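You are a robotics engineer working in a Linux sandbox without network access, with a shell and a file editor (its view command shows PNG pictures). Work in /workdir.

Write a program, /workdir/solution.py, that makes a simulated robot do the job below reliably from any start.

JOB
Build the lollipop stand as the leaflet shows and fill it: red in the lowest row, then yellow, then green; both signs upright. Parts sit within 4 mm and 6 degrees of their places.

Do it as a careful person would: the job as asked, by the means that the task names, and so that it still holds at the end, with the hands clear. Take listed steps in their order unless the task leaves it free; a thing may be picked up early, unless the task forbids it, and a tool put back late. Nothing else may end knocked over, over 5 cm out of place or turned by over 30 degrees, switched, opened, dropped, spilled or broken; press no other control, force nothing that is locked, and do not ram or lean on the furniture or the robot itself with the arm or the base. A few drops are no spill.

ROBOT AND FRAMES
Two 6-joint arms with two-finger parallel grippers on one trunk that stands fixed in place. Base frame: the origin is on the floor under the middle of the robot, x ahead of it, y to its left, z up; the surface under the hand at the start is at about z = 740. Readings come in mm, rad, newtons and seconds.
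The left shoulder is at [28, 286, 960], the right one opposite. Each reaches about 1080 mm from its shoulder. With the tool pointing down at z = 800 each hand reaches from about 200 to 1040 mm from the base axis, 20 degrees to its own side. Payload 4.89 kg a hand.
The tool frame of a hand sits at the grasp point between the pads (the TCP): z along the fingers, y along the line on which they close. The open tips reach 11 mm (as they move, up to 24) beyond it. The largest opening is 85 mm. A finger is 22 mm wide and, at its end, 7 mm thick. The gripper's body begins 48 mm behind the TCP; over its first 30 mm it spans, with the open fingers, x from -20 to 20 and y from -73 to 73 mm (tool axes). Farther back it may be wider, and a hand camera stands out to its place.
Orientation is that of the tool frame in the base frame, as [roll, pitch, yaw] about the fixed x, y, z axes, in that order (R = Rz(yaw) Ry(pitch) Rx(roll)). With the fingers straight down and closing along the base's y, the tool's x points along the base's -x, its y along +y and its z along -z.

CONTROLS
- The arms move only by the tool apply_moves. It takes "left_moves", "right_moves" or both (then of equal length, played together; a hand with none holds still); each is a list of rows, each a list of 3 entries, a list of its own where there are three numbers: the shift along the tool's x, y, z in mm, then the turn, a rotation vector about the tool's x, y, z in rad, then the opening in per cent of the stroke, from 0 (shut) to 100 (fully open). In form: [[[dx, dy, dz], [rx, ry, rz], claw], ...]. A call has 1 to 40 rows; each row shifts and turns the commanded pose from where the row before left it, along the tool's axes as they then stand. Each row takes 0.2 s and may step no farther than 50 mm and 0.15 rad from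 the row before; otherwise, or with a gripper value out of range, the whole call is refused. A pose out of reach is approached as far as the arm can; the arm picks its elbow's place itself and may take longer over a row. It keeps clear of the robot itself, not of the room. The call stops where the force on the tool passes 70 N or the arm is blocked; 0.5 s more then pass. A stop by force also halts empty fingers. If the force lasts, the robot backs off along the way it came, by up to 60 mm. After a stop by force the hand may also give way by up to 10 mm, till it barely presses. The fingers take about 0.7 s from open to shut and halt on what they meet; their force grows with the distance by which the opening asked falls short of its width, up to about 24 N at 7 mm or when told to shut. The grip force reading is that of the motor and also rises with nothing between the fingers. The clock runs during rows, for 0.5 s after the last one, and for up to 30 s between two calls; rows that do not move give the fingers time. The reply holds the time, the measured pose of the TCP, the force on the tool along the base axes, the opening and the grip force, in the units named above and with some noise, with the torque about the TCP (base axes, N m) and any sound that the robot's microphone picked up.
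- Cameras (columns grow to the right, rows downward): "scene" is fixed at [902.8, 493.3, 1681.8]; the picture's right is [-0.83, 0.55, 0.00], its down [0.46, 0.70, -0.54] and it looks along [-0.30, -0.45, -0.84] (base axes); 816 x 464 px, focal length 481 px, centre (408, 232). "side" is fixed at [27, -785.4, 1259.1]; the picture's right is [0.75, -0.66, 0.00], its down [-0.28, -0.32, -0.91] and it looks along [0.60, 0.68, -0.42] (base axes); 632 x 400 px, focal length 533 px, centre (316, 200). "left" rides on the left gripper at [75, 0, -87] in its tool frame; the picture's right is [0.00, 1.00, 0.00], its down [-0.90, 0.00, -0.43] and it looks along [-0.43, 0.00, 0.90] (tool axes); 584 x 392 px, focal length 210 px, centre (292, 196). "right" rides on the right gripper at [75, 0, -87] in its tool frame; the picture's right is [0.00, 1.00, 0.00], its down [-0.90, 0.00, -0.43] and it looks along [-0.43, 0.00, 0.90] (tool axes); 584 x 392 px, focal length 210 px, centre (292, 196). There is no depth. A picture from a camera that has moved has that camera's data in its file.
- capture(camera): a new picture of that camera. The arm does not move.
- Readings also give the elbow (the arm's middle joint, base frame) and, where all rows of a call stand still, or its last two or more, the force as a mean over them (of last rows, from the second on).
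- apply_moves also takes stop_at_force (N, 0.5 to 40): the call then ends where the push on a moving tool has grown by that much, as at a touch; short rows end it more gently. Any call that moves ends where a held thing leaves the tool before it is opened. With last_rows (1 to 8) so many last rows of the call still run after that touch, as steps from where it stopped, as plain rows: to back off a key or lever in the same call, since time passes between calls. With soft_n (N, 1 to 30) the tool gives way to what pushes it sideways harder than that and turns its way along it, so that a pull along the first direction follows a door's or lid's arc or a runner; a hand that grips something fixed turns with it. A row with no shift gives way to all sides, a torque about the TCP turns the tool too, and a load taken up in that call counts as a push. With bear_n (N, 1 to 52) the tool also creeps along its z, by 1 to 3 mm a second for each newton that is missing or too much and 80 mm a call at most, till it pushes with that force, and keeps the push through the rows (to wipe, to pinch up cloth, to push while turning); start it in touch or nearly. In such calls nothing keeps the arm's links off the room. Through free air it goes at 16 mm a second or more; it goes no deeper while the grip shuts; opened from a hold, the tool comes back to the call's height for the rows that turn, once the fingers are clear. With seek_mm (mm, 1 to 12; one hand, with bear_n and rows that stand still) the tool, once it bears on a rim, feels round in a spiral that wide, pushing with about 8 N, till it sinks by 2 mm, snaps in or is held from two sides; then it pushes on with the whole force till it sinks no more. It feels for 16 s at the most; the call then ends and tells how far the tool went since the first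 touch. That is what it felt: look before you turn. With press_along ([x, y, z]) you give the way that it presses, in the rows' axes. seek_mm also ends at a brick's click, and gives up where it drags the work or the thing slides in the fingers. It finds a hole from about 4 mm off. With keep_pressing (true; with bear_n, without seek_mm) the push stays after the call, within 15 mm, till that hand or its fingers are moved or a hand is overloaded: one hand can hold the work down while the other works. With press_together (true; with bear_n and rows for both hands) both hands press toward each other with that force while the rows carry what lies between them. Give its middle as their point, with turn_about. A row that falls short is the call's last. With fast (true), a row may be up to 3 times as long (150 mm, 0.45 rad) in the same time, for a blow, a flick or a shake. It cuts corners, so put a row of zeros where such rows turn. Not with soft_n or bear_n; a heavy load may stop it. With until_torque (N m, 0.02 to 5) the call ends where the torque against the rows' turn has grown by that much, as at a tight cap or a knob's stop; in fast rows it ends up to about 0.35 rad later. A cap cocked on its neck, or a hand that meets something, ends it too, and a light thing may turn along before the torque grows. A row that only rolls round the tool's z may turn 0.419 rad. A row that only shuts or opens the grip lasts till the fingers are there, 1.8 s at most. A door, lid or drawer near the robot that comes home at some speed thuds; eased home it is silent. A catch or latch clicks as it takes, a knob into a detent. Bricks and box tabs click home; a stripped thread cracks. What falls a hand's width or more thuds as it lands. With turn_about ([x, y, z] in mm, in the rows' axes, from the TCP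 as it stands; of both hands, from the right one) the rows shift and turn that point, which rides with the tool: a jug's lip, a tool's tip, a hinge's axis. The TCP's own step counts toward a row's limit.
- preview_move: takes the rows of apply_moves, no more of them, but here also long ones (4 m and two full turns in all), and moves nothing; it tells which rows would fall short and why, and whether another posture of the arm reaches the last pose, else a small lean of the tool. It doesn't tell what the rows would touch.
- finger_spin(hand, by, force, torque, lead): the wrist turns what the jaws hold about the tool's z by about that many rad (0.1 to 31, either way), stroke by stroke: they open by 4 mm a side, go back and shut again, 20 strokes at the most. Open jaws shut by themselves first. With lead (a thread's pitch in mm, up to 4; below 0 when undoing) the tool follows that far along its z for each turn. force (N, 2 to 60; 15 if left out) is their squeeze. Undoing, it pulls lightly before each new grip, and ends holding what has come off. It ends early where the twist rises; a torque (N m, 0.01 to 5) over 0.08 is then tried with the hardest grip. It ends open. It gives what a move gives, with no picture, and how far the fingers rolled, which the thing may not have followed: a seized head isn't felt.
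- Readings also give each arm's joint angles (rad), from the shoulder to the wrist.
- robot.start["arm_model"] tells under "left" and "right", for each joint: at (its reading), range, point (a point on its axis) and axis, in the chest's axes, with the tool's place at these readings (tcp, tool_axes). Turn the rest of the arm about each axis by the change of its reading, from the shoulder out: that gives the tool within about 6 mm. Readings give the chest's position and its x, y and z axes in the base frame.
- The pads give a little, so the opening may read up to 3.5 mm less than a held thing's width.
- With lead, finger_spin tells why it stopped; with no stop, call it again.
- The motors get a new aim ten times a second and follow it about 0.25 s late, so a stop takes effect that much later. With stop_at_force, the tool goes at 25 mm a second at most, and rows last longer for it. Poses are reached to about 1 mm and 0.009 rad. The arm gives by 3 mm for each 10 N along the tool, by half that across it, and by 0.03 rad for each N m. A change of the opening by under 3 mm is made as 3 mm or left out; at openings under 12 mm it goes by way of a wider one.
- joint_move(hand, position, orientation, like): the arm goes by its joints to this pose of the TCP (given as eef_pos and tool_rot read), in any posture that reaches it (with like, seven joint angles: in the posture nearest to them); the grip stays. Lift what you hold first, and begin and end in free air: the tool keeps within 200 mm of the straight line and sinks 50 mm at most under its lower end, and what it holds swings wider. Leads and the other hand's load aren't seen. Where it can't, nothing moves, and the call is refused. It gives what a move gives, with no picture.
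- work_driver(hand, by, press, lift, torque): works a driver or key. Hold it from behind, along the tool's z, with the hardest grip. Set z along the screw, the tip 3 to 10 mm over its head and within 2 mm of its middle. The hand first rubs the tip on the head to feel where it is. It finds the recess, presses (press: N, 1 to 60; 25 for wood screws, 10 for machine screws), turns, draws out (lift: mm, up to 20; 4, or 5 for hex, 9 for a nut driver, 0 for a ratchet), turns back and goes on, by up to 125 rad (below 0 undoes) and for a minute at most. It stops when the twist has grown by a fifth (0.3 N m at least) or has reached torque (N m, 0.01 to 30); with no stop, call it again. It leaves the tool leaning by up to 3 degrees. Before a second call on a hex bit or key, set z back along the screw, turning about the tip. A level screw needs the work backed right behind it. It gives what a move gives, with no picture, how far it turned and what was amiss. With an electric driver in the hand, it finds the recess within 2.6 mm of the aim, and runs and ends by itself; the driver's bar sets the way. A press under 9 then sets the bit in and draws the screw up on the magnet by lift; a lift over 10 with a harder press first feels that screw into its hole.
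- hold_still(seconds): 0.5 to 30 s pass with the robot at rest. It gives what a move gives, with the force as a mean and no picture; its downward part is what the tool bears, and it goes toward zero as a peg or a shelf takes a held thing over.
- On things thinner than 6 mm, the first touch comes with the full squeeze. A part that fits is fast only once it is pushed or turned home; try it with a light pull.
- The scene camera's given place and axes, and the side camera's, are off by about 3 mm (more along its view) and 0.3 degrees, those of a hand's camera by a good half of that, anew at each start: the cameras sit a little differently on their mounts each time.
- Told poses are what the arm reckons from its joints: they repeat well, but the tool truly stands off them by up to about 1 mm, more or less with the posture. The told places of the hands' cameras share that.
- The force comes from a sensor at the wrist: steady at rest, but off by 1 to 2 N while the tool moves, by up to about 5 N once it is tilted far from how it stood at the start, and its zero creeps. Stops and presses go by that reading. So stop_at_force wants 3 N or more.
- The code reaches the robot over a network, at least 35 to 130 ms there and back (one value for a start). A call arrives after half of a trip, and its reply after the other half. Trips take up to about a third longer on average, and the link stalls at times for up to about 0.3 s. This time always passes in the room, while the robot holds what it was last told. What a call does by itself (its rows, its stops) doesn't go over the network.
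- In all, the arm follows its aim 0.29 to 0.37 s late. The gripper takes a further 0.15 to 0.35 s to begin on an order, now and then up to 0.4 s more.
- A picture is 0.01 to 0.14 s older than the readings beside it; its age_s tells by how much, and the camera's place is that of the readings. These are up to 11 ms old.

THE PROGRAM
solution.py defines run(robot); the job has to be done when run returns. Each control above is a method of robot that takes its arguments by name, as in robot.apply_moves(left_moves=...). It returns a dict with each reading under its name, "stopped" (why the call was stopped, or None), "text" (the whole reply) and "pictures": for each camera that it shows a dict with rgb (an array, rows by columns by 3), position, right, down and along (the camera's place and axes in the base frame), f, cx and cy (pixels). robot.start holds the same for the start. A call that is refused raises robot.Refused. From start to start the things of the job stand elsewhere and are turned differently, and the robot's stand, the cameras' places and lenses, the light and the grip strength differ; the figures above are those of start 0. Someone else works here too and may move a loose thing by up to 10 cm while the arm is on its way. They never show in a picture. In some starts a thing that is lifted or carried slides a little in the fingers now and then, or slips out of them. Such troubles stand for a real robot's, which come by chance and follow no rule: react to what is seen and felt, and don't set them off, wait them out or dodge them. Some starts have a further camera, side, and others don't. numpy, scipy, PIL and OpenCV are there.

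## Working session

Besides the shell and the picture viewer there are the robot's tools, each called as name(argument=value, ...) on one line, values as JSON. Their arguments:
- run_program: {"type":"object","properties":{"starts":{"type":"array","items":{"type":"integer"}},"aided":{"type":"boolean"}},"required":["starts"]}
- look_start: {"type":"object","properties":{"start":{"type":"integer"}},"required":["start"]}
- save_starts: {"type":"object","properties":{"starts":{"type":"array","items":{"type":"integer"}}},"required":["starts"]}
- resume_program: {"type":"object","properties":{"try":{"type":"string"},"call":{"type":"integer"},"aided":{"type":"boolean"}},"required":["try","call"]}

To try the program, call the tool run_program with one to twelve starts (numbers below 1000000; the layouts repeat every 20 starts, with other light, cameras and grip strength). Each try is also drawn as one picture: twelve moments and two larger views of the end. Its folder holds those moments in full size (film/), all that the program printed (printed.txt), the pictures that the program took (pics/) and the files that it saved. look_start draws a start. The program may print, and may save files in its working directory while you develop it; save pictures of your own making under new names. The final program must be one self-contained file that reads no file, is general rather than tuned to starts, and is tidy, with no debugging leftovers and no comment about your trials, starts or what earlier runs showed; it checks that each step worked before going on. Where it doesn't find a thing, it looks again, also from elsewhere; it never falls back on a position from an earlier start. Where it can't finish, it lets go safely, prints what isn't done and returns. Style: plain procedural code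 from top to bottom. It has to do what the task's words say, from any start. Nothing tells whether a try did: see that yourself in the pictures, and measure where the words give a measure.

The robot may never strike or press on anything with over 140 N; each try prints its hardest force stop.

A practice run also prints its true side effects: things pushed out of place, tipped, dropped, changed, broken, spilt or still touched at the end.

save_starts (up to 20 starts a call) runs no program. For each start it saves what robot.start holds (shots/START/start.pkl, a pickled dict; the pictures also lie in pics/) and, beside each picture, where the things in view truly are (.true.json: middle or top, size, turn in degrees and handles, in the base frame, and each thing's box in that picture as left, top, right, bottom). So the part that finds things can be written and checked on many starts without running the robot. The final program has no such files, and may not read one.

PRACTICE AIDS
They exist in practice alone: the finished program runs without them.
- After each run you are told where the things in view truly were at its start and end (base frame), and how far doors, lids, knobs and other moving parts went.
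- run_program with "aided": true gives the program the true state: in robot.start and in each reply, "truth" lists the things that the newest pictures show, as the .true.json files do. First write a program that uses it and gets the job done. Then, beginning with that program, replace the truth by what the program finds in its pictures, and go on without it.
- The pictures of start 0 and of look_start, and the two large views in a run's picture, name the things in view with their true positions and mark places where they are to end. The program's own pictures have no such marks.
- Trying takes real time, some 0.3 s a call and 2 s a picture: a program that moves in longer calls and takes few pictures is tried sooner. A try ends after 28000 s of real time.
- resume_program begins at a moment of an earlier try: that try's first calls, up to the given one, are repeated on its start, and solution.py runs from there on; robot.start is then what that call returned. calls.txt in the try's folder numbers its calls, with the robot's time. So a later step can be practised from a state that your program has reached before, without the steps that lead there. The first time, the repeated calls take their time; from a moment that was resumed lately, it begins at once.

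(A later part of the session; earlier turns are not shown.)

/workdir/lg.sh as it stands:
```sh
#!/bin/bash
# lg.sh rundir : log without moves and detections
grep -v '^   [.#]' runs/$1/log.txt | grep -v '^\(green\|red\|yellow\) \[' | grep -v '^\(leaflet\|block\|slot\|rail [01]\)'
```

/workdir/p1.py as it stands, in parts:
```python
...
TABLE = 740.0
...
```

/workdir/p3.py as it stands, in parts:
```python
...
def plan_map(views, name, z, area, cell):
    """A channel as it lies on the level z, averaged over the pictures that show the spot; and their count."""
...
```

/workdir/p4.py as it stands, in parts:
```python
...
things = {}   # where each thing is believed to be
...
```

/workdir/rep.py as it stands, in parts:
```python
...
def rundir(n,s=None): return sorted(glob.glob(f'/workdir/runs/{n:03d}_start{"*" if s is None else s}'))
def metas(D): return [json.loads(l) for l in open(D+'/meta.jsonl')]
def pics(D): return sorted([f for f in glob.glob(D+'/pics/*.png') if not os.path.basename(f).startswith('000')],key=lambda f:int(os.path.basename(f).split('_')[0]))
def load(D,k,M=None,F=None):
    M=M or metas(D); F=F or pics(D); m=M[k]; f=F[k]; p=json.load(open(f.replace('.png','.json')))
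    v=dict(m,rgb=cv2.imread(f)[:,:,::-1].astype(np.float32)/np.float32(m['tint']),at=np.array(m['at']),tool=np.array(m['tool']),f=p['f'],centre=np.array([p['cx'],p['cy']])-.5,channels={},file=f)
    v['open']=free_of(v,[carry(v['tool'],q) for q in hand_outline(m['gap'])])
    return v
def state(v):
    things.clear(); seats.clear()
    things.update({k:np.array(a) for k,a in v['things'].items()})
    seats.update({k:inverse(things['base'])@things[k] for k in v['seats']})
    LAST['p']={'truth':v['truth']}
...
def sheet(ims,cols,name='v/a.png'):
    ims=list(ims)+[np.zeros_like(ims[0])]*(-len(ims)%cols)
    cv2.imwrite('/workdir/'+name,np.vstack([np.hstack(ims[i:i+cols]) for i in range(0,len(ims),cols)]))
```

```bash
cd /workdir && ./lg.sh 023_start7 | cut -c1-220 | sed -n '/price plate/,$p' | head -70; cat rep.py
```

```text
===== the price plate
base 3 0.79 [0.5 0.3 0.  0.  0.  0. ] truth[-0.1 -0.4  0. ]t0
fit plate 0.96 [750.8 138.3 747.1   0.1  -0.2  81.7] truth[-0.3  0.7 -1.1]t0
way left plate 5.7 [  0.   0.  44. 180.   0.   0.] 20 [750.8 138.3 747.1]
left (0, 0) 13.3 [ 0.1 -0.3]
left (0, 1.1) 14.2 [-0.3  0.4]
left (0, -1.1) 12.7 [ 0.4 -0.3]
left (-1.2, 0) 14.3 [-1.   0.3]
left (1.2, 0) 12.5 [0.3 0.3]
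left (-1.2, 1.1) 14.4 [-1.3  0.8]
left (-1.2, -1.1) 13.7 [-0.2 -0.4]
fit plate 0.88 [516.5 -16.9 791.2   3.8  14.3 154.3] truth[ 0.5 -0.1  1.2]t0
peer 3 [-0.5  4.1 -4.6 10.4 -0.7 -0.2]
base 3 0.8 [-0.2  0.3  0.   0.   0.   0.1] truth[ 0.1 -0.8  0. ]t0
left (0, 0) 10.5 [-0.7  0.5]
left (0, 1.1) 10.1 [0.2 1.5]
left (0, -1.1) 10.9 [-0.1 -1.2]
left (-1.2, 0) 10.7 [-1. -0.]
left (1.2, 0) 10.3 [ 1.1 -0.2]
left (-1.2, 1.1) 10.4 [-1.1  0.9]
left (-1.2, -1.1) 11.1 [-1.6 -1.1]
left (1.2, 1.1) 10.1 [0.7 1.6]
left (1.2, -1.1) 10.7 [ 1.5 -1.5]
left (0, 2.2) 9.8 [-0.3  2. ]
left (0, -2.2) 11.1 [ 0.3 -2.1]
left (-1.2, 2.2) 9.6 [-0.3  2.5]
left (-1.2, -2.2) 10.9 [-1.5 -2.3]
left (1.2, 2.2) 9.1 [1.1 3.1]
left (1.2, -2.2) 10.8 [ 1.9 -1.9]
fit plate 1.0 [ 506.4   11.5  770.   -40.4  -13.2 -154.5] truth[22.6 29.1 20.4]t10
peer 1 [ 20.  -17.  -26.1  15.8 -26.5  43.9]
base 1 0.92 [-0.2 -1.2  0.   0.   0.   0.2] truth[0.4 0.4 0. ]t0
left (0, 0) -2.0 [-0.4  0.1]
fit plate 0.09 [508.6 -19.1 744.9  -1.1   0.2 147.3] truth[11.9 26.7 -5.6]t90
!!!!! the price plate it is not where it should be
base 6 0.87 [ 0.4  0.9  0.   0.   0.  -0.2] truth[-0.  -0.5  0. ]t0
rack 0.73 [808. 212. 740.   0.   0.  -9.]
hunt plate 0.73 [466.  -40.6 760.7  61.3  80.1  81.3]
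hunt plate 0.8 [503.4 -29.7 762.6 -62.5 -83.2  79.9] [-0.0, -1.0, -0.04] truth[ 0.4  1.7 -0.8]t90
way right plate -3.4 [  0.  -12.2  22.  -69.3  69.3  69.3] 85 [503.4 -29.7 762.6]
!!!!! the price plate it had to be laid down anew
base 6 0.94 [ 0.1  0.2  0.   0.   0.  -0. ] truth[-0.1 -0.7  0. ]t0
rack 0.71 [808. 216. 740.   0.   0.  -9.]
hunt plate 0.87 [ 620.6   31.2  742.9    0.8 -126.  -128.1]
hunt plate 0.91 [620.4  31.8 742.5  -0.3 126.2 127.6] [-0.01, 1.0, 0.01] truth[ 0.5 -0.7  0.2]t90
base 3 0.8 [-0.1 -0.2  0.   0.   0.   0. ] truth[ 0.  -0.6  0. ]t0
fit plate 0.96 [620.2  31.1 742.7   0.3 126.2 127.8] truth[ 0.4 -0.9  0.9]t90
way left plate -5.7 [   0.    16.3   34.2  100.8 -100.8   41.8] 85 [620.2  31.1 742.7]
fit plate 0.92 [ 516.8  -14.5  835.6 -171.6   37.9   -1.8] truth[-0.5  0.1 -1.3]t1
peer 4 [   0.4   -1.8   40.7 -176.    -0.2   -0.3]
base 4 0.83 [-0.2 -0.1  0.   0.   0.   0.1] truth[ 0.2 -0.4  0. ]t0
!!!!! the price plate the arm did not get there (stopped in row 10 (left hand): the force on the tool passed its limit at 77 N (the readings are from after the stop); the commanded pose is now the measured one)
base 6 0.88 [ 0.2 -0.2  0.   0.   0.  -0.2] truth[-0.  -0.2  0. ]t0
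rack 0.71 [812. 220. 740.   0.   0.  -9.]
hunt plate 0.86 [507.5  53.  747.  -66.9  83.  -77.8]
hunt plate 0.88 [548.2  43.6 744.5  61.4 -78.9 -77.9] [0.02, 1.0, 0.01] truth[ 0.4 -2.6  0.7]t90
!!!!! the price plate no grasp is free
base 6 0.92 [0.  0.5 0.  0.  0.  0.1] truth[-0.  -0.7  0. ]t0
rack 0.71 [808. 216. 740.   0.   0.  -9.]
hunt plate 0.81 [507.3  52.7 746.1  76.1  62.5  57.4]
hunt plate 0.86 [548.4  43.5 744.2  60.7 -77.9 -78.3] [0.03, 1.0, 0.03] truth[ 0.2 -2.8  0.8]t90
!!!!! the price plate no grasp is free
base 6 0.88 [ 0.2 -0.1  0.   0.   0.   0. ] truth[-0.2 -0.6  0. ]t0
rack 0.75 [808. 212. 740.   0.   0.  -9.]
hunt plate 0.86 [507.6  52.6 745.8  77.5  62.1  57.4]
hunt plate 0.88 [548.7  43.1 743.8  60.9 -77.4 -79.4] [0.01, 1.0, 0.03] truth[ 0.1 -2.5  1.1]t90
!!!!! the price plate no grasp is free
base 6 0.94 [-0.2 -0.1  0.   0.   0.  -0.1] truth[-0.  -0.5  0. ]t0
rack 0.7 [808. 212. 740.   0.   0.  -9.]
hunt plate 0.79 [507.4  52.6 746.7  75.8  62.3  56.5]
# replay helpers: loads the program + a run's pictures
import json,glob,sys,time,pickle,os
for f in ('p1.py','p2.py','p3.py','dbg.py','p4.py','p5.py'): exec(open('/workdir/'+f).read())
def LOG(*a): print(*a)
LAST['p']={}
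def rundir(n,s=None): return sorted(glob.glob(f'/workdir/runs/{n:03d}_start{"*" if s is None else s}'))
def metas(D): return [json.loads(l) for l in open(D+'/meta.jsonl')]
def pics(D): return sorted([f for f in glob.glob(D+'/pics/*.png') if not os.path.basename(f).startswith('000')],key=lambda f:int(os.path.basename(f).split('_')[0]))
def load(D,k,M=None,F=None):
    M=M or metas(D); F=F or pics(D); m=M[k]; f=F[k]; p=json.load(open(f.replace('.png','.json')))
    v=dict(m,rgb=cv2.imread(f)[:,:,::-1].astype(np.float32)/np.float32(m['tint']),at=np.array(m['at']),tool=np.array(m['tool']),f=p['f'],centre=np.array([p['cx'],p['cy']])-.5,channels={},file=f)
    v['open']=free_of(v,[carry(v['tool'],q) for q in hand_outline(m['gap'])])
    return v
def state(v):
    things.clear(); seats.clear()
    things.update({k:np.array(a) for k,a in v['things'].items()})
    seats.update({k:inverse(things['base'])@things[k] for k in v['seats']})
    LAST['p']={'truth':v['truth']}
def show(v,pieces=(),pts=(),sc=1):
    im=np.clip(v['rgb']*(0.65+0.35*v['open'][...,None]),0,255).astype(np.uint8)[:,:,::-1].copy()
    im=cv2.resize(im,None,fx=sc,fy=sc,interpolation=cv2.INTER_CUBIC)
    for P in pieces:
        q,n=outline_samples(v,P)
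        for a in project(v,q)[0]: cv2.circle(im,tuple(int(k) for k in (a+.5)*sc),0,(0,255,255),1)
    for p in pts: cv2.circle(im,tuple(int(k) for k in np.clip((project(v,p)[0]+.5)*sc,-9999,9999)),1,(255,255,0),-1)
    return im
def crop(v,im,point,half,sc=1):
    c=(project(v,point)[0]*sc).astype(int); h=int(half*sc); im=cv2.copyMakeBorder(im,h,h,h,h,cv2.BORDER_CONSTANT)
    c=np.clip(c,0,[im.shape[1]-2*h,im.shape[0]-2*h]); return im[c[1]:c[1]+2*h,c[0]:c[0]+2*h]
def sheet(ims,cols,name='v/a.png'):
    ims=list(ims)+[np.zeros_like(ims[0])]*(-len(ims)%cols)
    cv2.imwrite('/workdir/'+name,np.vstack([np.hstack(ims[i:i+cols]) for i in range(0,len(ims),cols)]))
```

```bash
cd /workdir && grep -n -A22 "way left cheek 2 -1.0" runs/023_start4/log.txt | cut -c1-200; cat > t8.py <<'E'
exec(open('rep.py').read())
D=rundir(23,4)[0]; M=metas(D); F=pics(D)
for k,m in enumerate(M): print(k,m['who'],end='; ')
E
python t8.py
```

```text
141:way left cheek 2 -1.0 [-17.4   0.   71.5 178.5   0.  -23.5] 15 [918.8 401.3 747.4]
142-   .94 l t209 n36  at[919.2 401.4 886.6] err[-0.5 -0.   0.1 -0.1  0.1 -0.1] F[0.3, -0.3, -1.1] gap14.8  
143-   .95 l t210 n1 {'stop_at_force': 8} at[920.9 396.3 863.1] err[ 0.4  0.4 -0.8 -0.2  0.1 -0.2] F[0.0, -0.5, -0.5] gap14.8  
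144-   .96 l t213 n6 {'stop_at_force': 8} at[923.4 384.  819.1] err[-0.4 -0.2 -0.1 -0.   0.1  0.3] F[0.0, -0.4, -0.4] gap14.8  
145-   .97 l t214 n1  at[923.6 384.1 818.8] err[0.1 0.2 0.3 0.  0.  0. ] F[-0.1, -0.2, -0.4] gap6.0  
146-   .98 l t216 n7  at[923.4 384.  868.7] err[-0.  -0.2  0.1  0.   0.   0. ] F[0.4, -0.7, -1.1] gap0.0 stopped in row 7 (left hand): the held thing left the tool; the commanded pose is now the measu
147-!!!!! a cheek it slipped out of the fingers
148-   .99 l t217 n1  at[923.4 383.9 868.8] err[-0.1 -0.  -0.1  0.   0.   0. ] F[0.5, -0.5, -1.4] gap13.9  
149-   .100 l t219 n6  at[919.2 401.3 936.5] err[-0.   0.2 -0.   0.   0.   0. ] F[0.3, -0.4, -1.1] gap13.9  
150-   .101 l t223 n11  at[ 529.7  304.9 1059.8] err[ 0.2 -0.1  0.3  0.1 -0.3  0. ] F[-0.2, 0.7, 0.7] gap85.2  
151-   #102 picture 30 survey<find_again
152-   .103 l t226 n5  at[ 709.9  305.4 1059. ] err[ 0.1  0.4  1.  -0.2  0.3  0. ] F[0.5, 0.0, 0.8] gap85.2  
153-   #104 picture 31 survey<find_again
154-   .105 l t228 n10  at[ 400.1  600.2 1100. ] err[-0.1  0.2  0.  -0.1  0.2  0. ] F[0.6, -0.9, 0.0] gap85.2  
155-   .106 r t231 n7  at[ 530.1 -354.7 1060.4] err[ 0.   0.3 -0.4 -0.   0.2  0.3] F[-1.1, -0.4, 0.2] gap85.2  
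156-   #107 picture 32 survey<find_again
157-   .108 r t232 n5  at[ 710.  -354.5 1060.8] err[ 0.   0.5 -0.8 -0.1  0.1 -0.2] F[-0.2, -0.3, 0.4] gap85.2  
158-   #109 picture 33 survey<find_again
159-   .110 r t235 n7  at[ 709.3  -54.9 1059. ] err[ 0.7  0.1  1.   0.1 -0.3 -0.1] F[0.3, -0.7, 0.0] gap85.2  
160-   .111 r t235 n1  at[ 710.2  -54.5 1060.4] err[-0.2  0.5 -0.4 -0.1 -0.3 -0.1] F[0.2, -0.5, 0.1] gap85.2  
161-   #112 picture 34 survey<find_again
162-   .113 r t237 n5  at[ 529.9  -54.9 1060.9] err[ 0.3  0.1 -0.8  0.  -0.1 -0. ] F[-0.4, -0.2, 0.3] gap85.2  
163-   #114 picture 35 survey<find_again
0 survey<learn_table; 1 survey<learn_table; 2 survey<learn_table; 3 survey<learn_table; 4 survey<learn_table; 5 survey<learn_table; 6 calibrate<learn_table; 7 calibrate<learn_table; 8 calibrate<learn_table; 9 calibrate<learn_table; 10 calibrate<learn_table; 11 calibrate<learn_table; 12 calibrate<learn_table; 13 calibrate<learn_table; 14 look<fit_in; 15 look<fit_in; 16 look<fit_in; 17 look<measure; 18 look<measure; 19 look<measure; 20 look<measure; 21 look<measure; 22 look<measure; 23 look<measure; 24 look<fit_in; 25 look<fit_in; 26 look<fit_in; 27 look<measure; 28 look<measure; 29 look<measure; 30 survey<find_again; 31 survey<find_again; 32 survey<find_again; 33 survey<find_again; 34 survey<find_again; 35 survey<find_again; 36 look<find_fallen; 37 look<find_fallen; 38 look<find_fallen; 39 survey<find_again; 40 survey<find_again; 41 survey<find_again; 42 survey<find_again; 43 survey<find_again; 44 survey<find_again; 45 look<find_fallen; 46 look<find_fallen; 47 look<fit_in; 48 look<fit_in; 49 look<fit_in; 50 look<measure; 51 look<measure; 52 look<measure; 53 survey<find_again; 54 survey<find_again; 55 survey<find_again; 56 survey<find_again; 57 survey<find_again; 58 survey<find_again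; 59 look<find_fallen; 60 look<find_fallen; 61 look<find_fallen; 62 look<fit_in; 63 look<fit_in; 64 look<fit_in; 65 look<measure; 66 look<measure; 67 look<measure; 68 survey<find_again; 69 survey<find_again; 70 survey<find_again; 71 survey<find_again; 72 survey<find_again; 73 survey<find_again; 74 look<find_fallen; 75 look<find_fallen; 76 look<find_fallen; 77 look<fit_in; 78 look<fit_in; 79 look<fit_in; 80 look<measure; 81 look<measure; 82 look<measure; 83 survey<find_again; 84 survey<find_again; 85 survey<find_again; 86 survey<find_again; 87 survey<find_again; 88 survey<find_again; 89 look<find_fallen; 90 look<find_fallen; 91 look<find_fallen; 92 look<fit_in; 93 look<fit_in; 94 look<fit_in; 95 look<measure; 96 look<measure; 97 look<measure; 98 survey<find_again; 99 survey<find_again; 100 survey<find_again; 101 survey<find_again; 102 survey<find_again; 103 survey<find_again; 104 look<find_fallen; 105 look<find_fallen; 106 look<find_fallen; 107 look<fit_in; 108 look<fit_in; 109 look<fit_in; 110 look<measure; 111 look<measure; 112 look<measure; 113 survey<find_again; 114 survey<find_again; 115 survey<find_again; 116 survey<find_again; 117 survey<find_again; 118 survey<find_again; 119 look<find_fallen; 120 look<find_fallen; 121 look<find_fallen; 122 look<fit_in; 123 look<fit_in; 124 look<fit_in; 125 look<measure; 126 look<measure; 127 look<measure; 
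```

```bash
cd /workdir && sed -n '/===== the price plate/,$p' runs/023_start7/log.txt | cut -c1-170 | grep -v picture | sed -n '8,50p'
```

```text
   .128 l t294 n10  at[712.5 120.6 912.7] err[ 0.5 -0.1 -0.3  0.4 -0.2  0.1] F[0.9, -0.6, 0.3] gap84.8  
   .130 l t298 n13  at[771.7 104.1 913.2] err[-0.6 -0.4 -0.3  0.2  0.  -0.3] F[0.7, 0.4, 0.4] gap84.8  
   .132 l t306 n39  at[787.5 157.1 911.6] err[ 0.4  0.1  1.   0.4 -0.2  0.2] F[1.4, 1.1, 0.0] gap84.8  
   .133 l t307 n1  at[787.3 157.  912.6] err[-0.2  0.1  0.2 -0.3  0.1 -0.2] F[1.5, 0.9, -0.3] gap84.8  
fit plate 0.96 [750.8 138.3 747.1   0.1  -0.2  81.7] truth[-0.3  0.7 -1.1]t0
way left plate 5.7 [  0.   0.  44. 180.   0.   0.] 20 [750.8 138.3 747.1]
   .135 l t310 n9  at[751.4 137.5 861.2] err[-0.3  0.7 -0.1  0.3  0.  -0.2] F[0.9, 0.0, 0.2] gap19.8  
   .136 l t312 n1 {'stop_at_force': 8} at[750.5 138.  836.2] err[-0.  -0.2 -0.1 -0.2 -0.2 -0. ] F[0.3, 0.7, 0.3] gap19.8  
   .137 l t314 n6 {'stop_at_force': 8} at[750.7 137.9 791.1] err[-0.2 -0.   0.  -0.2 -0.1  0.5] F[0.6, 0.4, 0.7] gap19.8  
   .138 l t316 n1  at[750.7 137.9 791.1] err[ 0.   0.   0.   0.  -0.1 -0. ] F[0.3, 0.5, 0.5] gap3.8  
   .139 l t318 n7  at[750.5 138.1 841.1] err[ 0.2 -0.2 -0.   0.   0.   0. ] F[0.6, 0.5, -0.4] gap3.8  
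   .140 l t320 n10  at[517.9 -13.5 840.1] err[-0.6 -0.5 -0.1 -0.1  0.4 -0.3] F[0.6, 0.6, 0.1] gap3.8  
   .141 l t321 n1  at[518.1 -13.4 836.6] err[-0.7 -0.3  0.4 -0.1 -0.   0.2] F[0.9, 0.3, 0.1] gap3.8  
   .142 l t325 n14 {'stop_at_force': 4} at[516.5 -12.6 810. ] err[ 1.1 -0.3 -0.  -0.1 -0.   0.2] F[0.9, 0.0, 0.5] gap3.8  
   .143 l t326 n1  at[517.9 -12.2 807.1] err[-0.   0.7 -0.1 -0.1  0.  -0.3] F[0.2, 0.0, 0.3] gap3.8  
   .144 l t327 n21 {'stop_at_force': 4} at[517.6 -12.6 803.3] err[  0.1   0.2 -16.3  -0.1   0.   -0.3] F[0.3, 0.2, 1.2] gap3.8 stopped in row 7 (left hand): the force on 
left (0, 0) 13.3 [ 0.1 -0.3]
   .145 l t328 n1  at[517.8 -12.7 806.3] err[-0.2 -0.  -0.  -0.1 -0.   0. ] F[0.7, 0.2, 0.1] gap3.8  
   .146 l t329 n1  at[517.2 -13.3 806.3] err[0.1 0.5 0.  0.3 0.  0.2] F[0.4, 0.4, 0.4] gap3.8  
   .147 l t331 n20 {'stop_at_force': 4} at[517.6 -13.1 804.2] err[ -0.1   0.9 -17.2   0.2  -0.2   0.1] F[0.8, 0.9, 0.8] gap3.8 stopped in row 6 (left hand): the force on 
left (0, 1.1) 14.2 [-0.3  0.4]
   .148 l t332 n1  at[517.  -13.8 807. ] err[ 0.3 -0.9  0.2 -0.   0.1 -0. ] F[0.5, 0.3, 0.3] gap3.8  
   .149 l t333 n1  at[518. -12. 807.] err[-0.  -0.2  0.   0.2 -0.2  0.1] F[0.4, 0.4, 0.2] gap3.8  
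   .150 l t335 n21 {'stop_at_force': 4} at[517.3 -12.1 802.7] err[  0.6  -0.6 -15.7   0.3  -0.2  -0. ] F[0.0, -0.2, 0.4] gap3.8 stopped in row 7 (left hand): the force on
left (0, -1.1) 12.7 [ 0.4 -0.3]
   .151 l t336 n1  at[517.8 -10.9 805.7] err[ 0.   1.3 -0.  -0.1  0.1  0.1] F[0.5, 0.2, 0.2] gap3.8  
   .152 l t336 n1  at[518.6 -14.1 805.9] err[-0.3 -0.7 -0.2 -0.4  0.3  0.1] F[0.1, 0.3, 0.4] gap3.8  
   .153 l t338 n19 {'stop_at_force': 4} at[518.4 -13.9 804.3] err[ -0.   -0.6 -17.3  -0.4   0.3   0.1] F[0.3, 0.4, 0.8] gap3.8 stopped in row 4 (left hand): the force on 
left (-1.2, 0) 14.3 [-1.   0.3]
   .154 l t339 n1  at[518.5 -13.8 807.6] err[-0.   0.1 -0.3  0.1  0.  -0. ] F[0.6, 0.5, -0.3] gap3.8  
   .155 l t340 n1  at[516.6 -12.6 807.7] err[-0.2 -0.2 -0.1  0.2 -0.1  0.1] F[0.5, 0.6, -0.2] gap3.8  
   .156 l t342 n21 {'stop_at_force': 4} at[517.1 -12.7 802.5] err[ -0.7  -0.1 -15.5   0.2  -0.2   0.1] F[0.5, 0.9, 0.7] gap3.8 stopped in row 7 (left hand): the force on 
left (1.2, 0) 12.5 [0.3 0.3]
   .157 l t342 n1  at[516.9 -12.7 805.6] err[ 0.2 -0.1 -0.1 -0.   0.1 -0. ] F[0.4, -0.1, 0.0] gap3.8  
   .158 l t343 n1  at[518.5 -13.9 805.7] err[-0.1  0.5 -0.1 -0.1 -0.2  0.1] F[0.9, 0.9, -0.1] gap3.8  
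   .159 l t345 n19 {'stop_at_force': 4} at[518.2 -14.2 804.4] err[  0.1   0.1 -17.4  -0.3  -0.2   0.1] F[0.7, 0.4, 0.7] gap3.8 stopped in row 4 (left hand): the force on 
left (-1.2, 1.1) 14.4 [-1.3  0.8]
   .160 l t346 n1  at[518.3 -14.3 807.6] err[-0.1 -0.  -0.2  0.   0.   0. ] F[1.0, 0.4, 0.3] gap3.8  
   .161 l t346 n1  at[518.5 -11.9 807.6] err[ 0.7  0.1  0.   0.2 -0.1 -0.4] F[0.8, 0.3, -0.4] gap3.8  
   .162 l t348 n21 {'stop_at_force': 4} at[518.3 -12.5 803.7] err[  0.7  -0.5 -16.7   0.2   0.4   0.1] F[-0.1, 0.2, 0.2] gap3.8 stopped in row 7 (left hand): the force on
left (-1.2, -1.1) 13.7 [-0.2 -0.4]
   .163 l t349 n1  at[518.6 -11.7 806.9] err[ 0.1  0.9 -0.2  0.  -0.1  0. ] F[0.4, 0.2, -0.5] gap3.8  
   .164 l t351 n5  at[517.4 -13.4 840.2] err[-0.1 -0.6 -0.2 -0.3 -0.2 -0.4] F[0.4, 0.3, -0.4] gap3.8  
```

```bash
cd /workdir && for s in 1 5; do echo "#### $s"; sed -n '/===== red lollipop 4/,/===== the check/p' runs/023_start$s/log.txt | grep -v '^   [.#]' | grep -v '^\(green\|yellow\) \[' | grep -v '^hole' | cut -c1-170 | head -75; done
```

```text
#### 1
===== red lollipop 4
!!!!! red lollipop 4 no grasp is free
base 6 0.81 [ 2.4 -0.8  0.   0.   0.   0.4] truth[-2.4 -0.1  0. ]t0
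block 0.94 [ 612. -244.  740.    0.    0.    4.]
rack 0.6 [828. 344. 740.   0.   0.   3.]
red [ 762.5 -297.5  753. ] [ 772.8 -293.9  752.5] [-0.88, -0.45, -0.12] 0.75 0.72
!!!!! red lollipop 4 no grasp is free
base 6 0.82 [0.  0.5 0.  0.  0.  0.2] truth[-2.4 -0.6  0. ]t0
block 0.9 [ 612. -248.  740.    0.    0.    0.]
rack 0.63 [824. 348. 740.   0.   0.   3.]
red [ 762.5 -297.5  753. ] [ 773.1 -293.6  752.5] [-0.89, -0.45, -0.13] 0.78 0.73
way right red 1 6.6 [ 15.7   2.2   2.5 -16.4 -98.7  25.7] 40 [ 773.1 -293.6  752.5]
pre 0.94 0.94 [ 0.2  1.7  1.6  1.3 -2.6 -0. ] truth[0.8 0.1 1.7]t81
way right red 1 6.5 [ 12.8   0.  -10.1   0.  -41.    0. ] 40 [ 660.  -445.   752.5]
pre 0.95 0.87 [-0.1  0.8 -0.6 -0.5  1.5 -0. ] truth[-0.8 -1.   1.3]t81
held 0.94 0.9 [-2.5  1.4 16.2] [ 0.1  1.4  0.4 -0.   0.2 -0. ] truth[-1.  -1.1  1. ]t81
hover 0.88 -0.06 [-0.  -0.2 -0.2  0.  -0.   0. ] truth[ 0.1 -0.3  1.1]t2
rings 1 [-1.7  0.4  0.   0.   0.   0.1]
left 0 0 0.2
stands 0.87 0.35 [ 0.7  0.9  1.4 -0.  -0.   0. ] truth[ 1.3 -0.2  0.1]t4
===== the check of the rows
===== red lollipop 4
===== the check of the rows
#### 5
===== red lollipop 4
!!!!! red lollipop 4 no grasp is free
base 6 0.86 [ 0.2 -0.9  0.   0.   0.  -0. ] truth[ 0.7 -0.1  0. ]t0
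block 0.91 [ 612. -292.  740.    0.    0.  176.]
rack 0.63 [744. 308. 740.   0.   0.  -9.]
red [ 760. -310.  753.] [ 761.6 -311.6  752.5] [-0.47, 0.87, -0.14] 0.75 0.51
red [ 745. -295.  767.] [ 761.6 -311.6  752.5] [-0.47, 0.87, -0.14] 0.75 0.51
red [817.5 415.  753. ] [808.3 401.  767.5] [-0.09, -0.94, 0.32] 0.35 0.24
!!!!! red lollipop 4 no grasp is free
base 6 0.73 [ 0.3 -0.2  0.   0.   0.   0. ] truth[0.4 0.1 0. ]t0
block 0.91 [ 612. -296.  740.    0.    0.  176.]
rack 0.63 [744. 308. 740.   0.   0.  -9.]
red [ 760. -310.  753.] [ 761.3 -311.7  752.5] [-0.48, 0.88, -0.07] 0.8 0.58
red [ 750.  -292.5  767. ] [ 761.4 -311.7  752.5] [-0.48, 0.88, -0.07] 0.8 0.58
red [820. 425. 753.] [806.5 391.  767.1] [-0.13, -0.89, 0.44] 0.45 0.36
way right red 1 7.0 [ 16.   -0.   -1.2   1.  -85.9  -1.2] 40 [ 761.3 -311.7  752.5]
pre 0.95 0.94 [-0.   0.7 -0.3 -0.4 -7.4 -0. ] truth[1.6 0.1 1.4]t81
way right red 1 6.5 [ 12.8   0.  -10.1   0.  -41.    0. ] 40 [ 700.  -455.1  752.5]
pre 0.95 0.9 [ 0.  -1.1  0.2  0.1  1.3  0. ] truth[-0.6  0.6  1.6]t81
held 0.94 0.89 [-2.7  0.8 16. ] [0.2 0.8 0.8 0.6 0.2 0. ] truth[-0.3  0.3  1.2]t81
hover 0.81 -0.04 [-0.2  0.8 -0.8 -0.  -0.   0. ] truth[-0.3  1.9  1.5]t7
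rings 1 [ 0.1  1.   0.   0.   0.  -0.1]
left 0 0 14.0
left 2.2 0 14.1
left 2.2 180 14.0
left 2.2 90 14.1
left 2.2 270 14.1
left 4.2 0 14.0
left 4.2 60 14.1
left 4.2 120 14.1
left 4.2 180 14.2
left 4.2 240 14.3
left 4.2 300 13.9
!!!!! red lollipop 4 the stick does not find the hole
base 6 0.84 [-0.1 -1.2  0.   0.   0.   0.1] truth[0.5 0.2 0. ]t0
block 0.94 [ 612. -292.  740.    0.    0.    4.]
rack 0.66 [748. 316. 740.   0.   0.  -9.]
red [ 700. -455.  753.] [ 698.6 -455.   752.5] [0.83, 0.54, -0.12] 0.87 0.82
way right red 1 6.4 [ 12.8   0.  -10.1   0.  -41.    0. ] 40 [ 698.6 -455.   752.5]
pre 0.95 0.91 [ 0.  -1.   0.3 -0.1 -0.1 -0. ] truth[-0.9  0.6  1.6]t81
held 0.94 0.88 [-2.3  0.7 16.8] [ 0.1  0.7  0.5  0.4 -0.6  0. ] truth[-0.9  0.8  0.7]t81
hover 0.88 0.01 [-0.   0.2 -0.1 -0.  -0.   0. ] truth[-1.3 -0.2  1.6]t2
rings 0 [0. 0. 0. 0. 0. 0.]
base 1 0.9 [-0.1  1.1  0.   0.   0.  -0.2] truth[ 0.6 -0.9  0. ]t0
left 0 0 -0.1
stands 0.89 0.2 [ 0.7 -1.   1.5 -0.  -0.  -0. ] truth[-0.1  0.4 -0.2]t4
===== the check of the rows
===== red lollipop 4
===== the check of the rows
```

```bash
cd /workdir && sed -n '/===== green lollipop 4/,/===== red lollipop 1/p' runs/023_start8/log.txt | grep -v '^   [.#]' | grep -v '^\(red\) \[' | grep -v '^\(hole\|block\|rack\|left [24]\)' | cut -c1-150 | head -120
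```

```text
===== green lollipop 4
!!!!! green lollipop 4 no grasp is free
base 6 0.88 [ 1.4 -0.6  0.   0.   0.  -0.6] truth[0.3 0.3 0. ]t0
green [ 727.5 -225.   753. ] [ 726.4 -224.   752.5] [-0.5, -0.86, -0.14] 0.75 0.3
yellow [ 670. -525.  753.] [ 673.9 -530.8  752.5] [-0.58, 0.81, -0.09] 0.89 0.8
yellow [ 492.5 -487.5  753. ] [ 491.6 -490.7  752.5] [0.04, 1.0, -0.01] 0.89 0.84
yellow [ 562.5 -292.5  781. ] [ 559.2 -292.7  781.8] [-0.89, -0.22, -0.4] 0.93 0.83
yellow [ 495.  -467.5  767. ] [ 491.5 -490.7  752.4] [0.04, 1.0, -0.01] 0.89 0.84
yellow [ 667.5 -505.   767. ] [ 673.9 -530.8  752.5] [-0.58, 0.81, -0.09] 0.89 0.8
yellow [ 725. -245.  753.] [ 731.7 -246.7  754.7] [-1.0, 0.04, -0.01] 0.69 0.66
yellow [549.2 -43.8 810. ] [551.1 -52.2 777.8] [-0.03, 0.98, 0.21] 0.48 0.49
yellow [ 565.  -312.5  767. ] [ 559.2 -292.7  781.7] [-0.89, -0.22, -0.4] 0.93 0.83
yellow [ 497.5 -435.   781. ] [ 491.6 -490.6  752.3] [0.04, 1.0, 0.02] 0.89 0.84
way right green 1 7.0 [  15.8    0.    -2.3 -117.9   -0.3  136. ] 40 [ 726.4 -224.   752.5]
pre 0.97 0.43 [-0.   0.7 -0.  -0.7 -2.5 -0. ] 
!!!!! green lollipop 4 the fingers met something on their way
base 6 0.86 [-0.2  0.5  0.   0.   0.  -0. ] truth[ 0.6 -0.2  0. ]t0
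green [ 727.5 -225.   753. ] [ 726.2 -223.8  752.5] [-0.5, -0.85, -0.17] 0.78 0.17
yellow [ 490.  -487.5  753. ] [ 490.6 -491.8  752.5] [0.04, 0.99, -0.12] 0.9 0.84
yellow [ 670. -525.  753.] [ 673.9 -530.8  752.5] [-0.59, 0.8, -0.12] 0.89 0.82
yellow [ 560. -295.  781.] [ 558.7 -292.7  782.5] [-0.88, -0.23, -0.41] 0.92 0.67
yellow [ 492.5 -467.5  767. ] [ 490.6 -491.8  752.5] [0.04, 0.99, -0.12] 0.9 0.84
yellow [ 725. -245.  753.] [ 730.1 -246.8  753.7] [-0.99, 0.08, 0.14] 0.67 0.63
yellow [548.9 -48.4 810. ] [551.1 -66.3 779.6] [-0.02, 1.0, 0.09] 0.52 0.71
yellow [ 562.5 -275.   800. ] [ 558.7 -292.7  782.5] [-0.88, -0.23, -0.41] 0.92 0.67
yellow [ 667.5 -505.   767. ] [ 673.9 -530.8  752.5] [-0.59, 0.8, -0.12] 0.89 0.82
yellow [ 497.5 -435.   781. ] [ 494.7 -458.2  770. ] [-0.12, -0.6, -0.79] 0.47 0.25
way right green 1 7.0 [ 15.8   0.1  -2.8   0.6 -80.1  -0.4] 40 [ 726.2 -223.8  752.5]
pre 0.91 0.7 [-0.3  1.1 -1.5  0.8 -8.7  0. ] 
!!!!! green lollipop 4 the fingers met something on their way
base 6 0.89 [-0.2 -0.6  0.   0.   0.  -0. ] truth[0.7 0.5 0. ]t0
green [ 725.  -222.5  753. ] [ 726.1 -223.4  752.5] [-0.5, -0.85, -0.15] 0.79 0.21
yellow [ 490.  -487.5  753. ] [ 490.1 -491.8  752.5] [0.05, 0.99, -0.14] 0.9 0.78
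yellow [ 670. -525.  753.] [ 673.7 -531.1  752.5] [-0.59, 0.8, -0.13] 0.88 0.84
yellow [ 560.  -292.5  781. ] [ 558.9 -292.9  781.6] [-0.89, -0.21, -0.41] 0.93 0.77
yellow [ 725. -245.  753.] [ 729.3 -247.1  752.9] [-0.95, 0.09, 0.31] 0.67 0.68
yellow [ 492.5 -467.5  767. ] [ 490.2 -491.7  752.5] [0.05, 0.99, -0.14] 0.9 0.78
yellow [ 660.  -507.5  767. ] [ 673.7 -531.1  752.5] [-0.59, 0.8, -0.13] 0.88 0.84
yellow [548.8 -46.5 810. ] [551.1 -55.5 774.2] [-0.03, 0.96, 0.27] 0.48 0.55
way right green 1 6.6 [ 15.7   1.3   2.5  -8.6 -99.   14.2] 40 [ 726.1 -223.4  752.5]
pre 0.86 0.62 [-0.2  1.3 -1.2  2.4 -6.3  0. ] 
!!!!! green lollipop 4 the fingers met something on their way
base 6 0.89 [0.2 0.2 0.  0.  0.  0.1] truth[0.5 0.3 0. ]t0
green [ 727.5 -222.5  753. ] [ 726.4 -223.2  752.5] [-0.5, -0.85, -0.17] 0.77 0.17
yellow [ 492.5 -487.5  753. ] [ 490.9 -491.5  752.5] [0.04, 0.99, -0.13] 0.89 0.83
yellow [ 670. -525.  753.] [ 674.2 -530.5  752.5] [-0.59, 0.8, -0.14] 0.89 0.81
yellow [ 560.  -292.5  781. ] [ 559.1 -292.5  781.6] [-0.88, -0.22, -0.42] 0.94 0.82
yellow [ 725. -245.  753.] [ 729.6 -246.7  753.1] [-0.95, 0.08, 0.3] 0.65 0.71
yellow [ 495.  -467.5  767. ] [ 490.9 -491.5  752.5] [0.04, 0.99, -0.13] 0.89 0.83
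yellow [ 667.5 -505.   767. ] [ 674.2 -530.5  752.5] [-0.59, 0.8, -0.14] 0.89 0.81
yellow [549.  -48.8 810. ] [550.5 -69.1 781.8] [-0.01, 1.0, 0.1] 0.53 0.77
way right green 1 6.6 [  15.8    1.3    2.1  126.4  -10.6 -109.7] 40 [ 726.4 -223.2  752.5]
pre 0.96 0.6 [-0.   1.3 -0.1  0.5 -0.4  0. ] 
!!!!! green lollipop 4 the fingers met something on their way
base 6 0.85 [-0.3 -0.1  0.   0.   0.   0. ] truth[0.8 0.4 0. ]t0
green [ 725.  -222.5  753. ] [ 726.  -222.1  752.5] [-0.45, -0.84, -0.31] 0.75 0.19
yellow [ 490.  -487.5  753. ] [ 491.1 -491.1  752. ] [0.04, 1.0, -0.02] 0.9 0.8
yellow [ 670. -525.  753.] [ 674.  -530.8  752.5] [-0.59, 0.8, -0.13] 0.88 0.79
yellow [ 560.  -292.5  781. ] [ 559.1 -292.6  781.5] [-0.88, -0.22, -0.41] 0.94 0.81
yellow [ 492.5 -467.5  767. ] [ 491.1 -491.   751.8] [0.04, 1.0, 0.0] 0.9 0.8
yellow [ 667.5 -505.   767. ] [ 674.  -530.8  752.5] [-0.59, 0.8, -0.13] 0.88 0.79
yellow [ 720.  -247.5  753. ] [ 726.5 -247.6  753.6] [-1.0, 0.09, -0.01] 0.69 0.57
yellow [ 497.5 -435.   781. ] [ 491.1 -491.   752. ] [0.04, 1.0, -0.01] 0.9 0.81
yellow [548.7 -41.4 810. ] [549.8 -23.6 776.2] [0.03, -0.97, 0.26] 0.47 0.63
way right green 1 6.8 [ 15.2   0.1  -4.9  24.3 -69.3 -33. ] 40 [ 726.  -222.1  752.5]
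pre 0.9 0.83 [-0.1  1.5 -0.4 -4.   0.3  0. ] 
way right green 1 6.4 [ 12.8   0.  -10.1   0.  -41.    0. ] 40 [460.  -65.3 752.5]
pre 0.97 0.95 [ 0.6 -1.7  4.1  1.9  1.8 -0. ] 
held 0.96 0.95 [-2.2 -0.4 16.6] [ 0.1 -0.4  0.6  0.1 -0.5 -0. ] 
hover 0.91 -0.27 [ 0.  -0.4  0.   0.  -0.   0. ] 
rings 8 [0.5 1.7 0.  0.  0.  0.2]
left 0 0 -0.2
stands 0.92 -0.09 [ 0.2  3.   0.5 -0.  -0.   0. ] 
===== yellow lollipop 1
way right yellow 2 6.9 [ 12.8   0.  -10.1   0.  -41.    0. ] 40 [ 491.1 -491.1  752. ]
pre 0.96 0.89 [ 0.  -0.7  1.1 -0.3 -5.4 -0. ] truth[-0.5  1.3  0.3]t81
held 0.95 0.92 [-3.4 -0.3 15.8] [ 0.  -0.3  0.1 -0.2 -0.5  0. ] truth[0.2 0.9 0.6]t81
hover 0.86 -0.04 [-0.   1.1 -0.2 -0.  -0.   0. ] truth[-1.1 -0.2  1.4]t1
rings 8 [-0.6 -1.3  0.   0.   0.  -0.3]
left 0 0 0.6
stands 0.88 0.11 [ 0.3  3.1  0.7 -0.   0.  -0. ] truth[-0.4 -1.   0.6]t3
===== yellow lollipop 2
way right yellow 3 6.5 [ 12.8   0.  -10.1   0.  -41.    0. ] 40 [ 674.  -530.8  752.5]
pre 0.95 0.9 [ 0.1  0.3  0.8  0.5  0.4 -0. ] truth[-0.9  1.   0.6]t81
held 0.95 0.9 [-2.1 -0.3 15.7] [ 0.1 -0.3  0.7  0.  -0.3 -0. ] truth[-0.4  0.6  0.7]t81
hover 0.89 -0.19 [-0.  -0.2 -0.2 -0.  -0.   0. ] truth[-0.9  1.   1.3]t2
rings 5 [-0.   0.7  0.   0.   0.   0.3]
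left 0 0 1.0
stands 0.89 0.15 [ 1.1  1.2  2.2 -0.   0.  -0. ] truth[ 0.9  0.5 -0.9]t5
===== yellow lollipop 3
way right yellow 1 3.0 [ 15.4   0.   -5.1   0.  -61.    0. ] 40 [ 559.1 -292.6  781.5]
pre 0.96 0.86 [ 0.1  0.1  0.1 -0.5 -2.1 -0. ] truth[-0.2 -0.3  0.9]t65
held 0.94 0.84 [-3.  -0.4 16.4] [-0.  -0.4  0.1 -0.1 -0.3  0. ] truth[ 0.1 -0.3  0.9]t65
hover 0.8 0.17 [ 0.1  0.1 -0.5  0.   0.  -0. ] truth[ 0.1 -3.5  1.6]t7
rings 4 [-0.   0.4  0.   0.   0.  -0.3]
left 0 0 14.8
!!!!! yellow lollipop 3 the stick does not find the hole
base 6 0.91 [ 0.5 -1.3  0.   0.   0.   0.1] truth[0.4 0.2 0. ]t0
yellow [ 560.  -292.5  781. ] [ 558.2 -292.7  781.4] [-0.85, -0.32, -0.41] 0.93 0.75
yellow [ 737.5 -260.   753. ] [ 736.9 -258.4  752.9] [-0.54, -0.45, 0.71] 0.79 0.8
way left yellow 1 2.4 [ 15.4   0.   -5.1   0.  -61.    0. ] 40 [ 558.2 -292.7  781.4]
pre 0.97 0.9 [-0.3  0.5 -0.7 -0.8 -1.9 -0. ] truth[ 0.1 -0.8  1.8]t65
held 0.91 0.86 [-2.3  0.5 15.7] [-0.1  0.5  0.7 -0.5  2.1  0. ] truth[-0.6 -1.   0.5]t65
hover 0.8 -0.04 [ 0.   0.7 -0.1 -0.4 -0.  -0. ] truth[-1.3 -1.1  1.6]t1
rings 5 [-0.5  2.8  0.   0.   0.   0. ]
left 0 0 0.5
stands 0.83 0.12 [-0.   2.  -0.5  0.  -0.  -0. ] truth[-0.6 -2.1  1.7]t2
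===== yellow lollipop 4
way right yellow 2 5.2 [  20.7    0.    41.6   -0.  -100.    -0. ] 20 [ 736.9 -258.4  752.9]
pre 0.91 0.83 [ 0.9 -0.1 -0.9  0.1 -3.6 -0. ] truth[0.7 0.6 0.4]t134
way right yellow 2 6.5 [ 12.8   0.  -10.1   0.  -41.    0. ] 40 [ 580.  -505.3  752.5]
pre 0.95 0.93 [-0.2  1.1 -1.1  1.3  1.5  0. ] truth[-0.8  0.3  1.4]t81
held 0.94 0.93 [-2.  -0.2 16.4] [ 0.1 -0.2  0.8  0.   0.1 -0. ] truth[-1.   0.5  1.7]t81
hover 0.84 -0.03 [-0.1  0.3 -0.7 -0.  -0.   0. ] truth[-0.9  3.   0.7]t6
rings 5 [ 0.4 -1.6  0.   0.   0.   0.1]
left 0 0 14.3
!!!!! yellow lollipop 4 the stick does not find the hole
base 6 0.89 [ 0.4 -1.4  0.   0.   0.  -0.1] truth[0.1 0.5 0. ]t0
yellow [ 577.5 -507.5  753. ] [ 578.7 -507.9  752.5] [0.99, -0.08, -0.11] 0.88 0.73
way right yellow 1 5.8 [ 14.3   0.   -7.7   0.  -51.    0. ] 40 [ 578.7 -507.9  752.5]
```

```bash
cd /workdir && cat > t8.py <<'E'
import cv2,numpy as np
ims=[cv2.imread(f'shots/{s}/pics/000_scene.png') for s in (0,4,7,12)]
ims=[cv2.resize(i,(816,464)) for i in ims]
cv2.imwrite('v/a.png',np.vstack([np.hstack(ims[:2]),np.hstack(ims[2:])]))
E
python t8.py; ls shots/0/pics
```

```text
000_left.json
000_left.png
000_left.true.json
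000_right.json
000_right.png
000_right.true.json
000_scene.json
000_scene.png
000_scene.true.json
000_side.json
000_side.png
000_side.true.json
```

View /workdir/v/a.png

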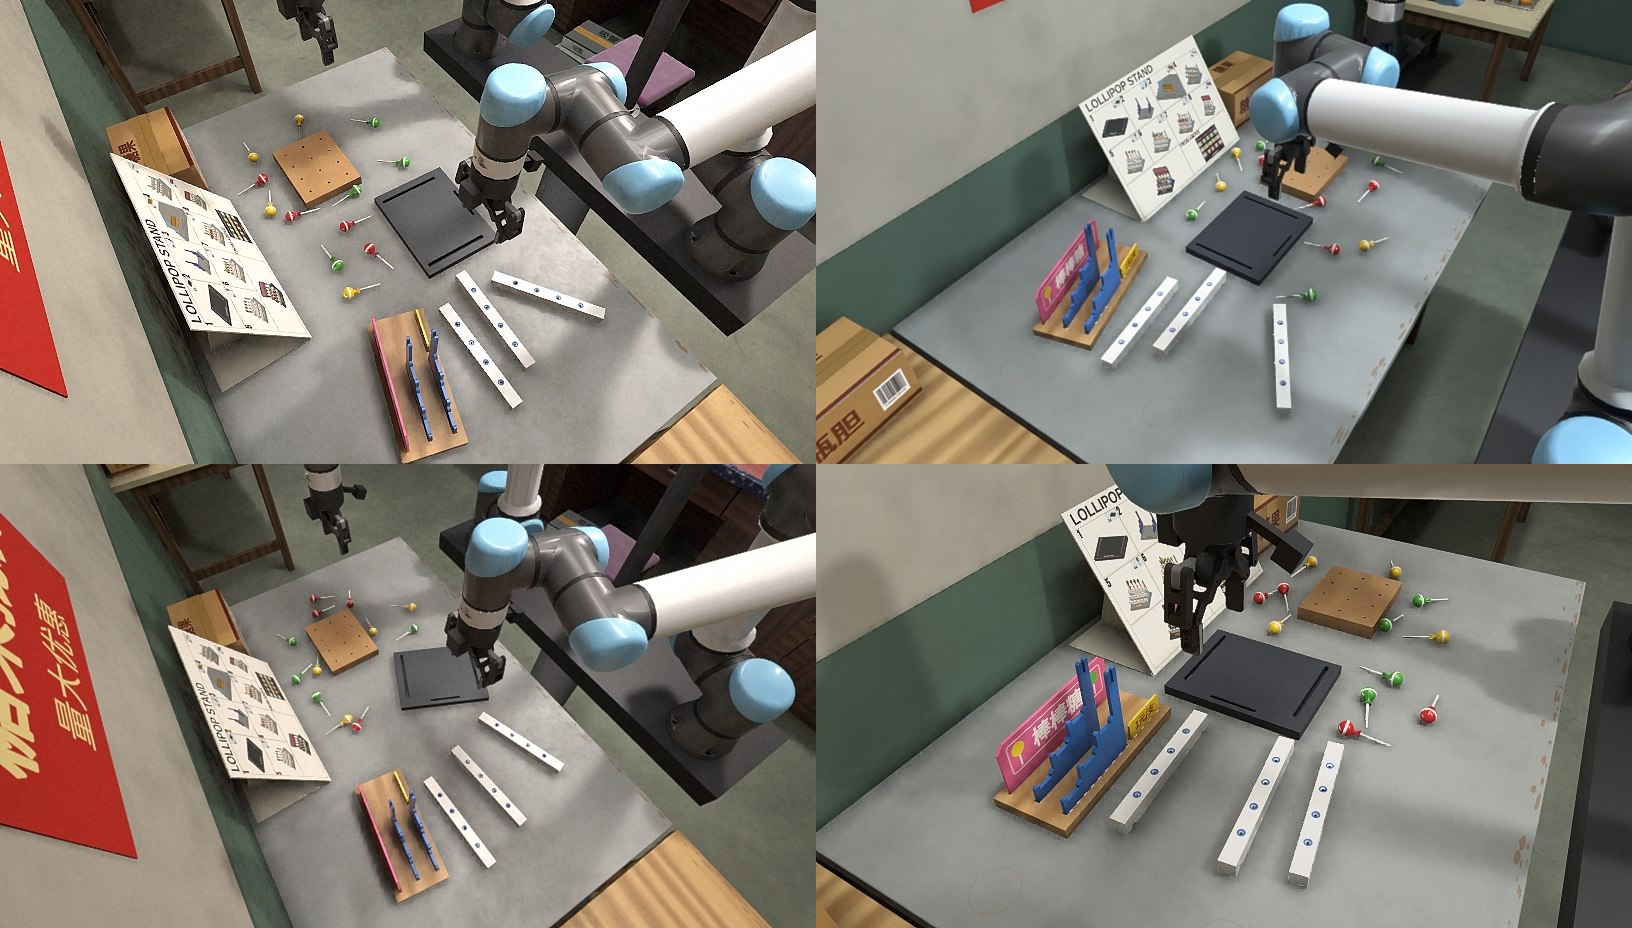

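```bash
cd /workdir && ls runs | tr '\n' ' '; cat > t8.py <<'E'
exec(open('rep.py').read())
ims=[]
for s in (1,4,5,6,7,8):
    D=rundir(23,s)[0]; M=metas(D); F=pics(D)
    V=[load(D,k,M,F) for k in range(6)]
    state(load(D,15,M,F))
    area=(100,1200,-1000,800)
    for v in V: v['channels']={c:v['rgb'][...,i].copy() for i,c in enumerate('rgb')}
    im=np.stack([plan_map(V,c,TABLE,area,3)[0] for c in 'bgr'],-1)
    L=im.mean(-1)
    gx=np.median(L[2:]-L[:-2],1); gy=np.median((L[:,2:]-L[:,:-2])[80:200],0)
    b=things['block'][:3,3]; l=things['leaflet'][:3,3]
    ex=100+3*(np.argmax(gx[:100])+1); ey=-1000+3*(np.argmax(gy[60:200])+61)
    print(s,b,l,ex,ey,gx[:100].max(),gy[60:200].max(),'rel block',ex-b[0],ey-b[1],'rel leaflet',ex-l[0],ey-l[1])
    ims.append(np.clip(im,0,255).astype(np.uint8)[::-1,::-1])
sheet(ims,3)
E
python t8.py
```

```text
002_start0 003_start0 004_start1 005_start0 005_start1 005_start2 005_start3 005_start4 005_start5 005_start6 005_start7 005_start8 005_start9 006_start10 006_start11 006_start12 006_start13 006_start14 006_start15 006_start16 006_start17 006_start18 006_start19 007_start0 008_start4 009_start14 010_start14 011_start0 011_start1 011_start14 011_start2 011_start3 011_start5 011_start6 011_start7 012_start5 013_start10 013_start11 013_start12 013_start5 013_start6 013_start7 013_start8 013_start9 014_start0 015_start0 016_start0 017_start0 018_start0 019_start0 020_start0 020_start1 020_start2 020_start3 021_start3 022_start1 022_start2 022_start3 022_start4 022_start5 022_start6 022_start7 022_start8 023_start1 023_start4 023_start5 023_start6 023_start7 023_start8 1 [ 613.4 -245.4  740. ] [828. -60. 740.] 241 -571 162.8291 45.901333 rel block -372.44359999999995 -325.5749 rel leaflet -587.0 -511.0
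4 [ 763.4 -244.7  740. ] [984. -76. 740.] 238 -574 104.4936 53.07927 rel block -525.4013 -329.3108 rel leaflet -746.0 -498.0
5 [ 612.2 -295.1  740. ] [ 824. -116.  740.] 241 -622 109.54215 45.420853 rel block -371.1658 -326.8749 rel leaflet -583.0 -506.0
6 [ 663.  -395.2  740. ] [ 876. -216.  740.] 244 -724 85.48529 33.07723 rel block -419.01110000000006 -328.8067 rel leaflet -632.0 -508.0
7 [ 663.4 -345.5  740. ] [ 884. -188.  740.] 241 -676 97.399734 48.12418 rel block -422.43359999999996 -330.5234 rel leaflet -643.0 -488.0
8 [ 612.4 -345.6  740. ] [ 824. -164.  740.] 238 -679 106.353195 37.340065 rel block -374.44410000000005 -333.3986 rel leaflet -586.0 -515.0
```

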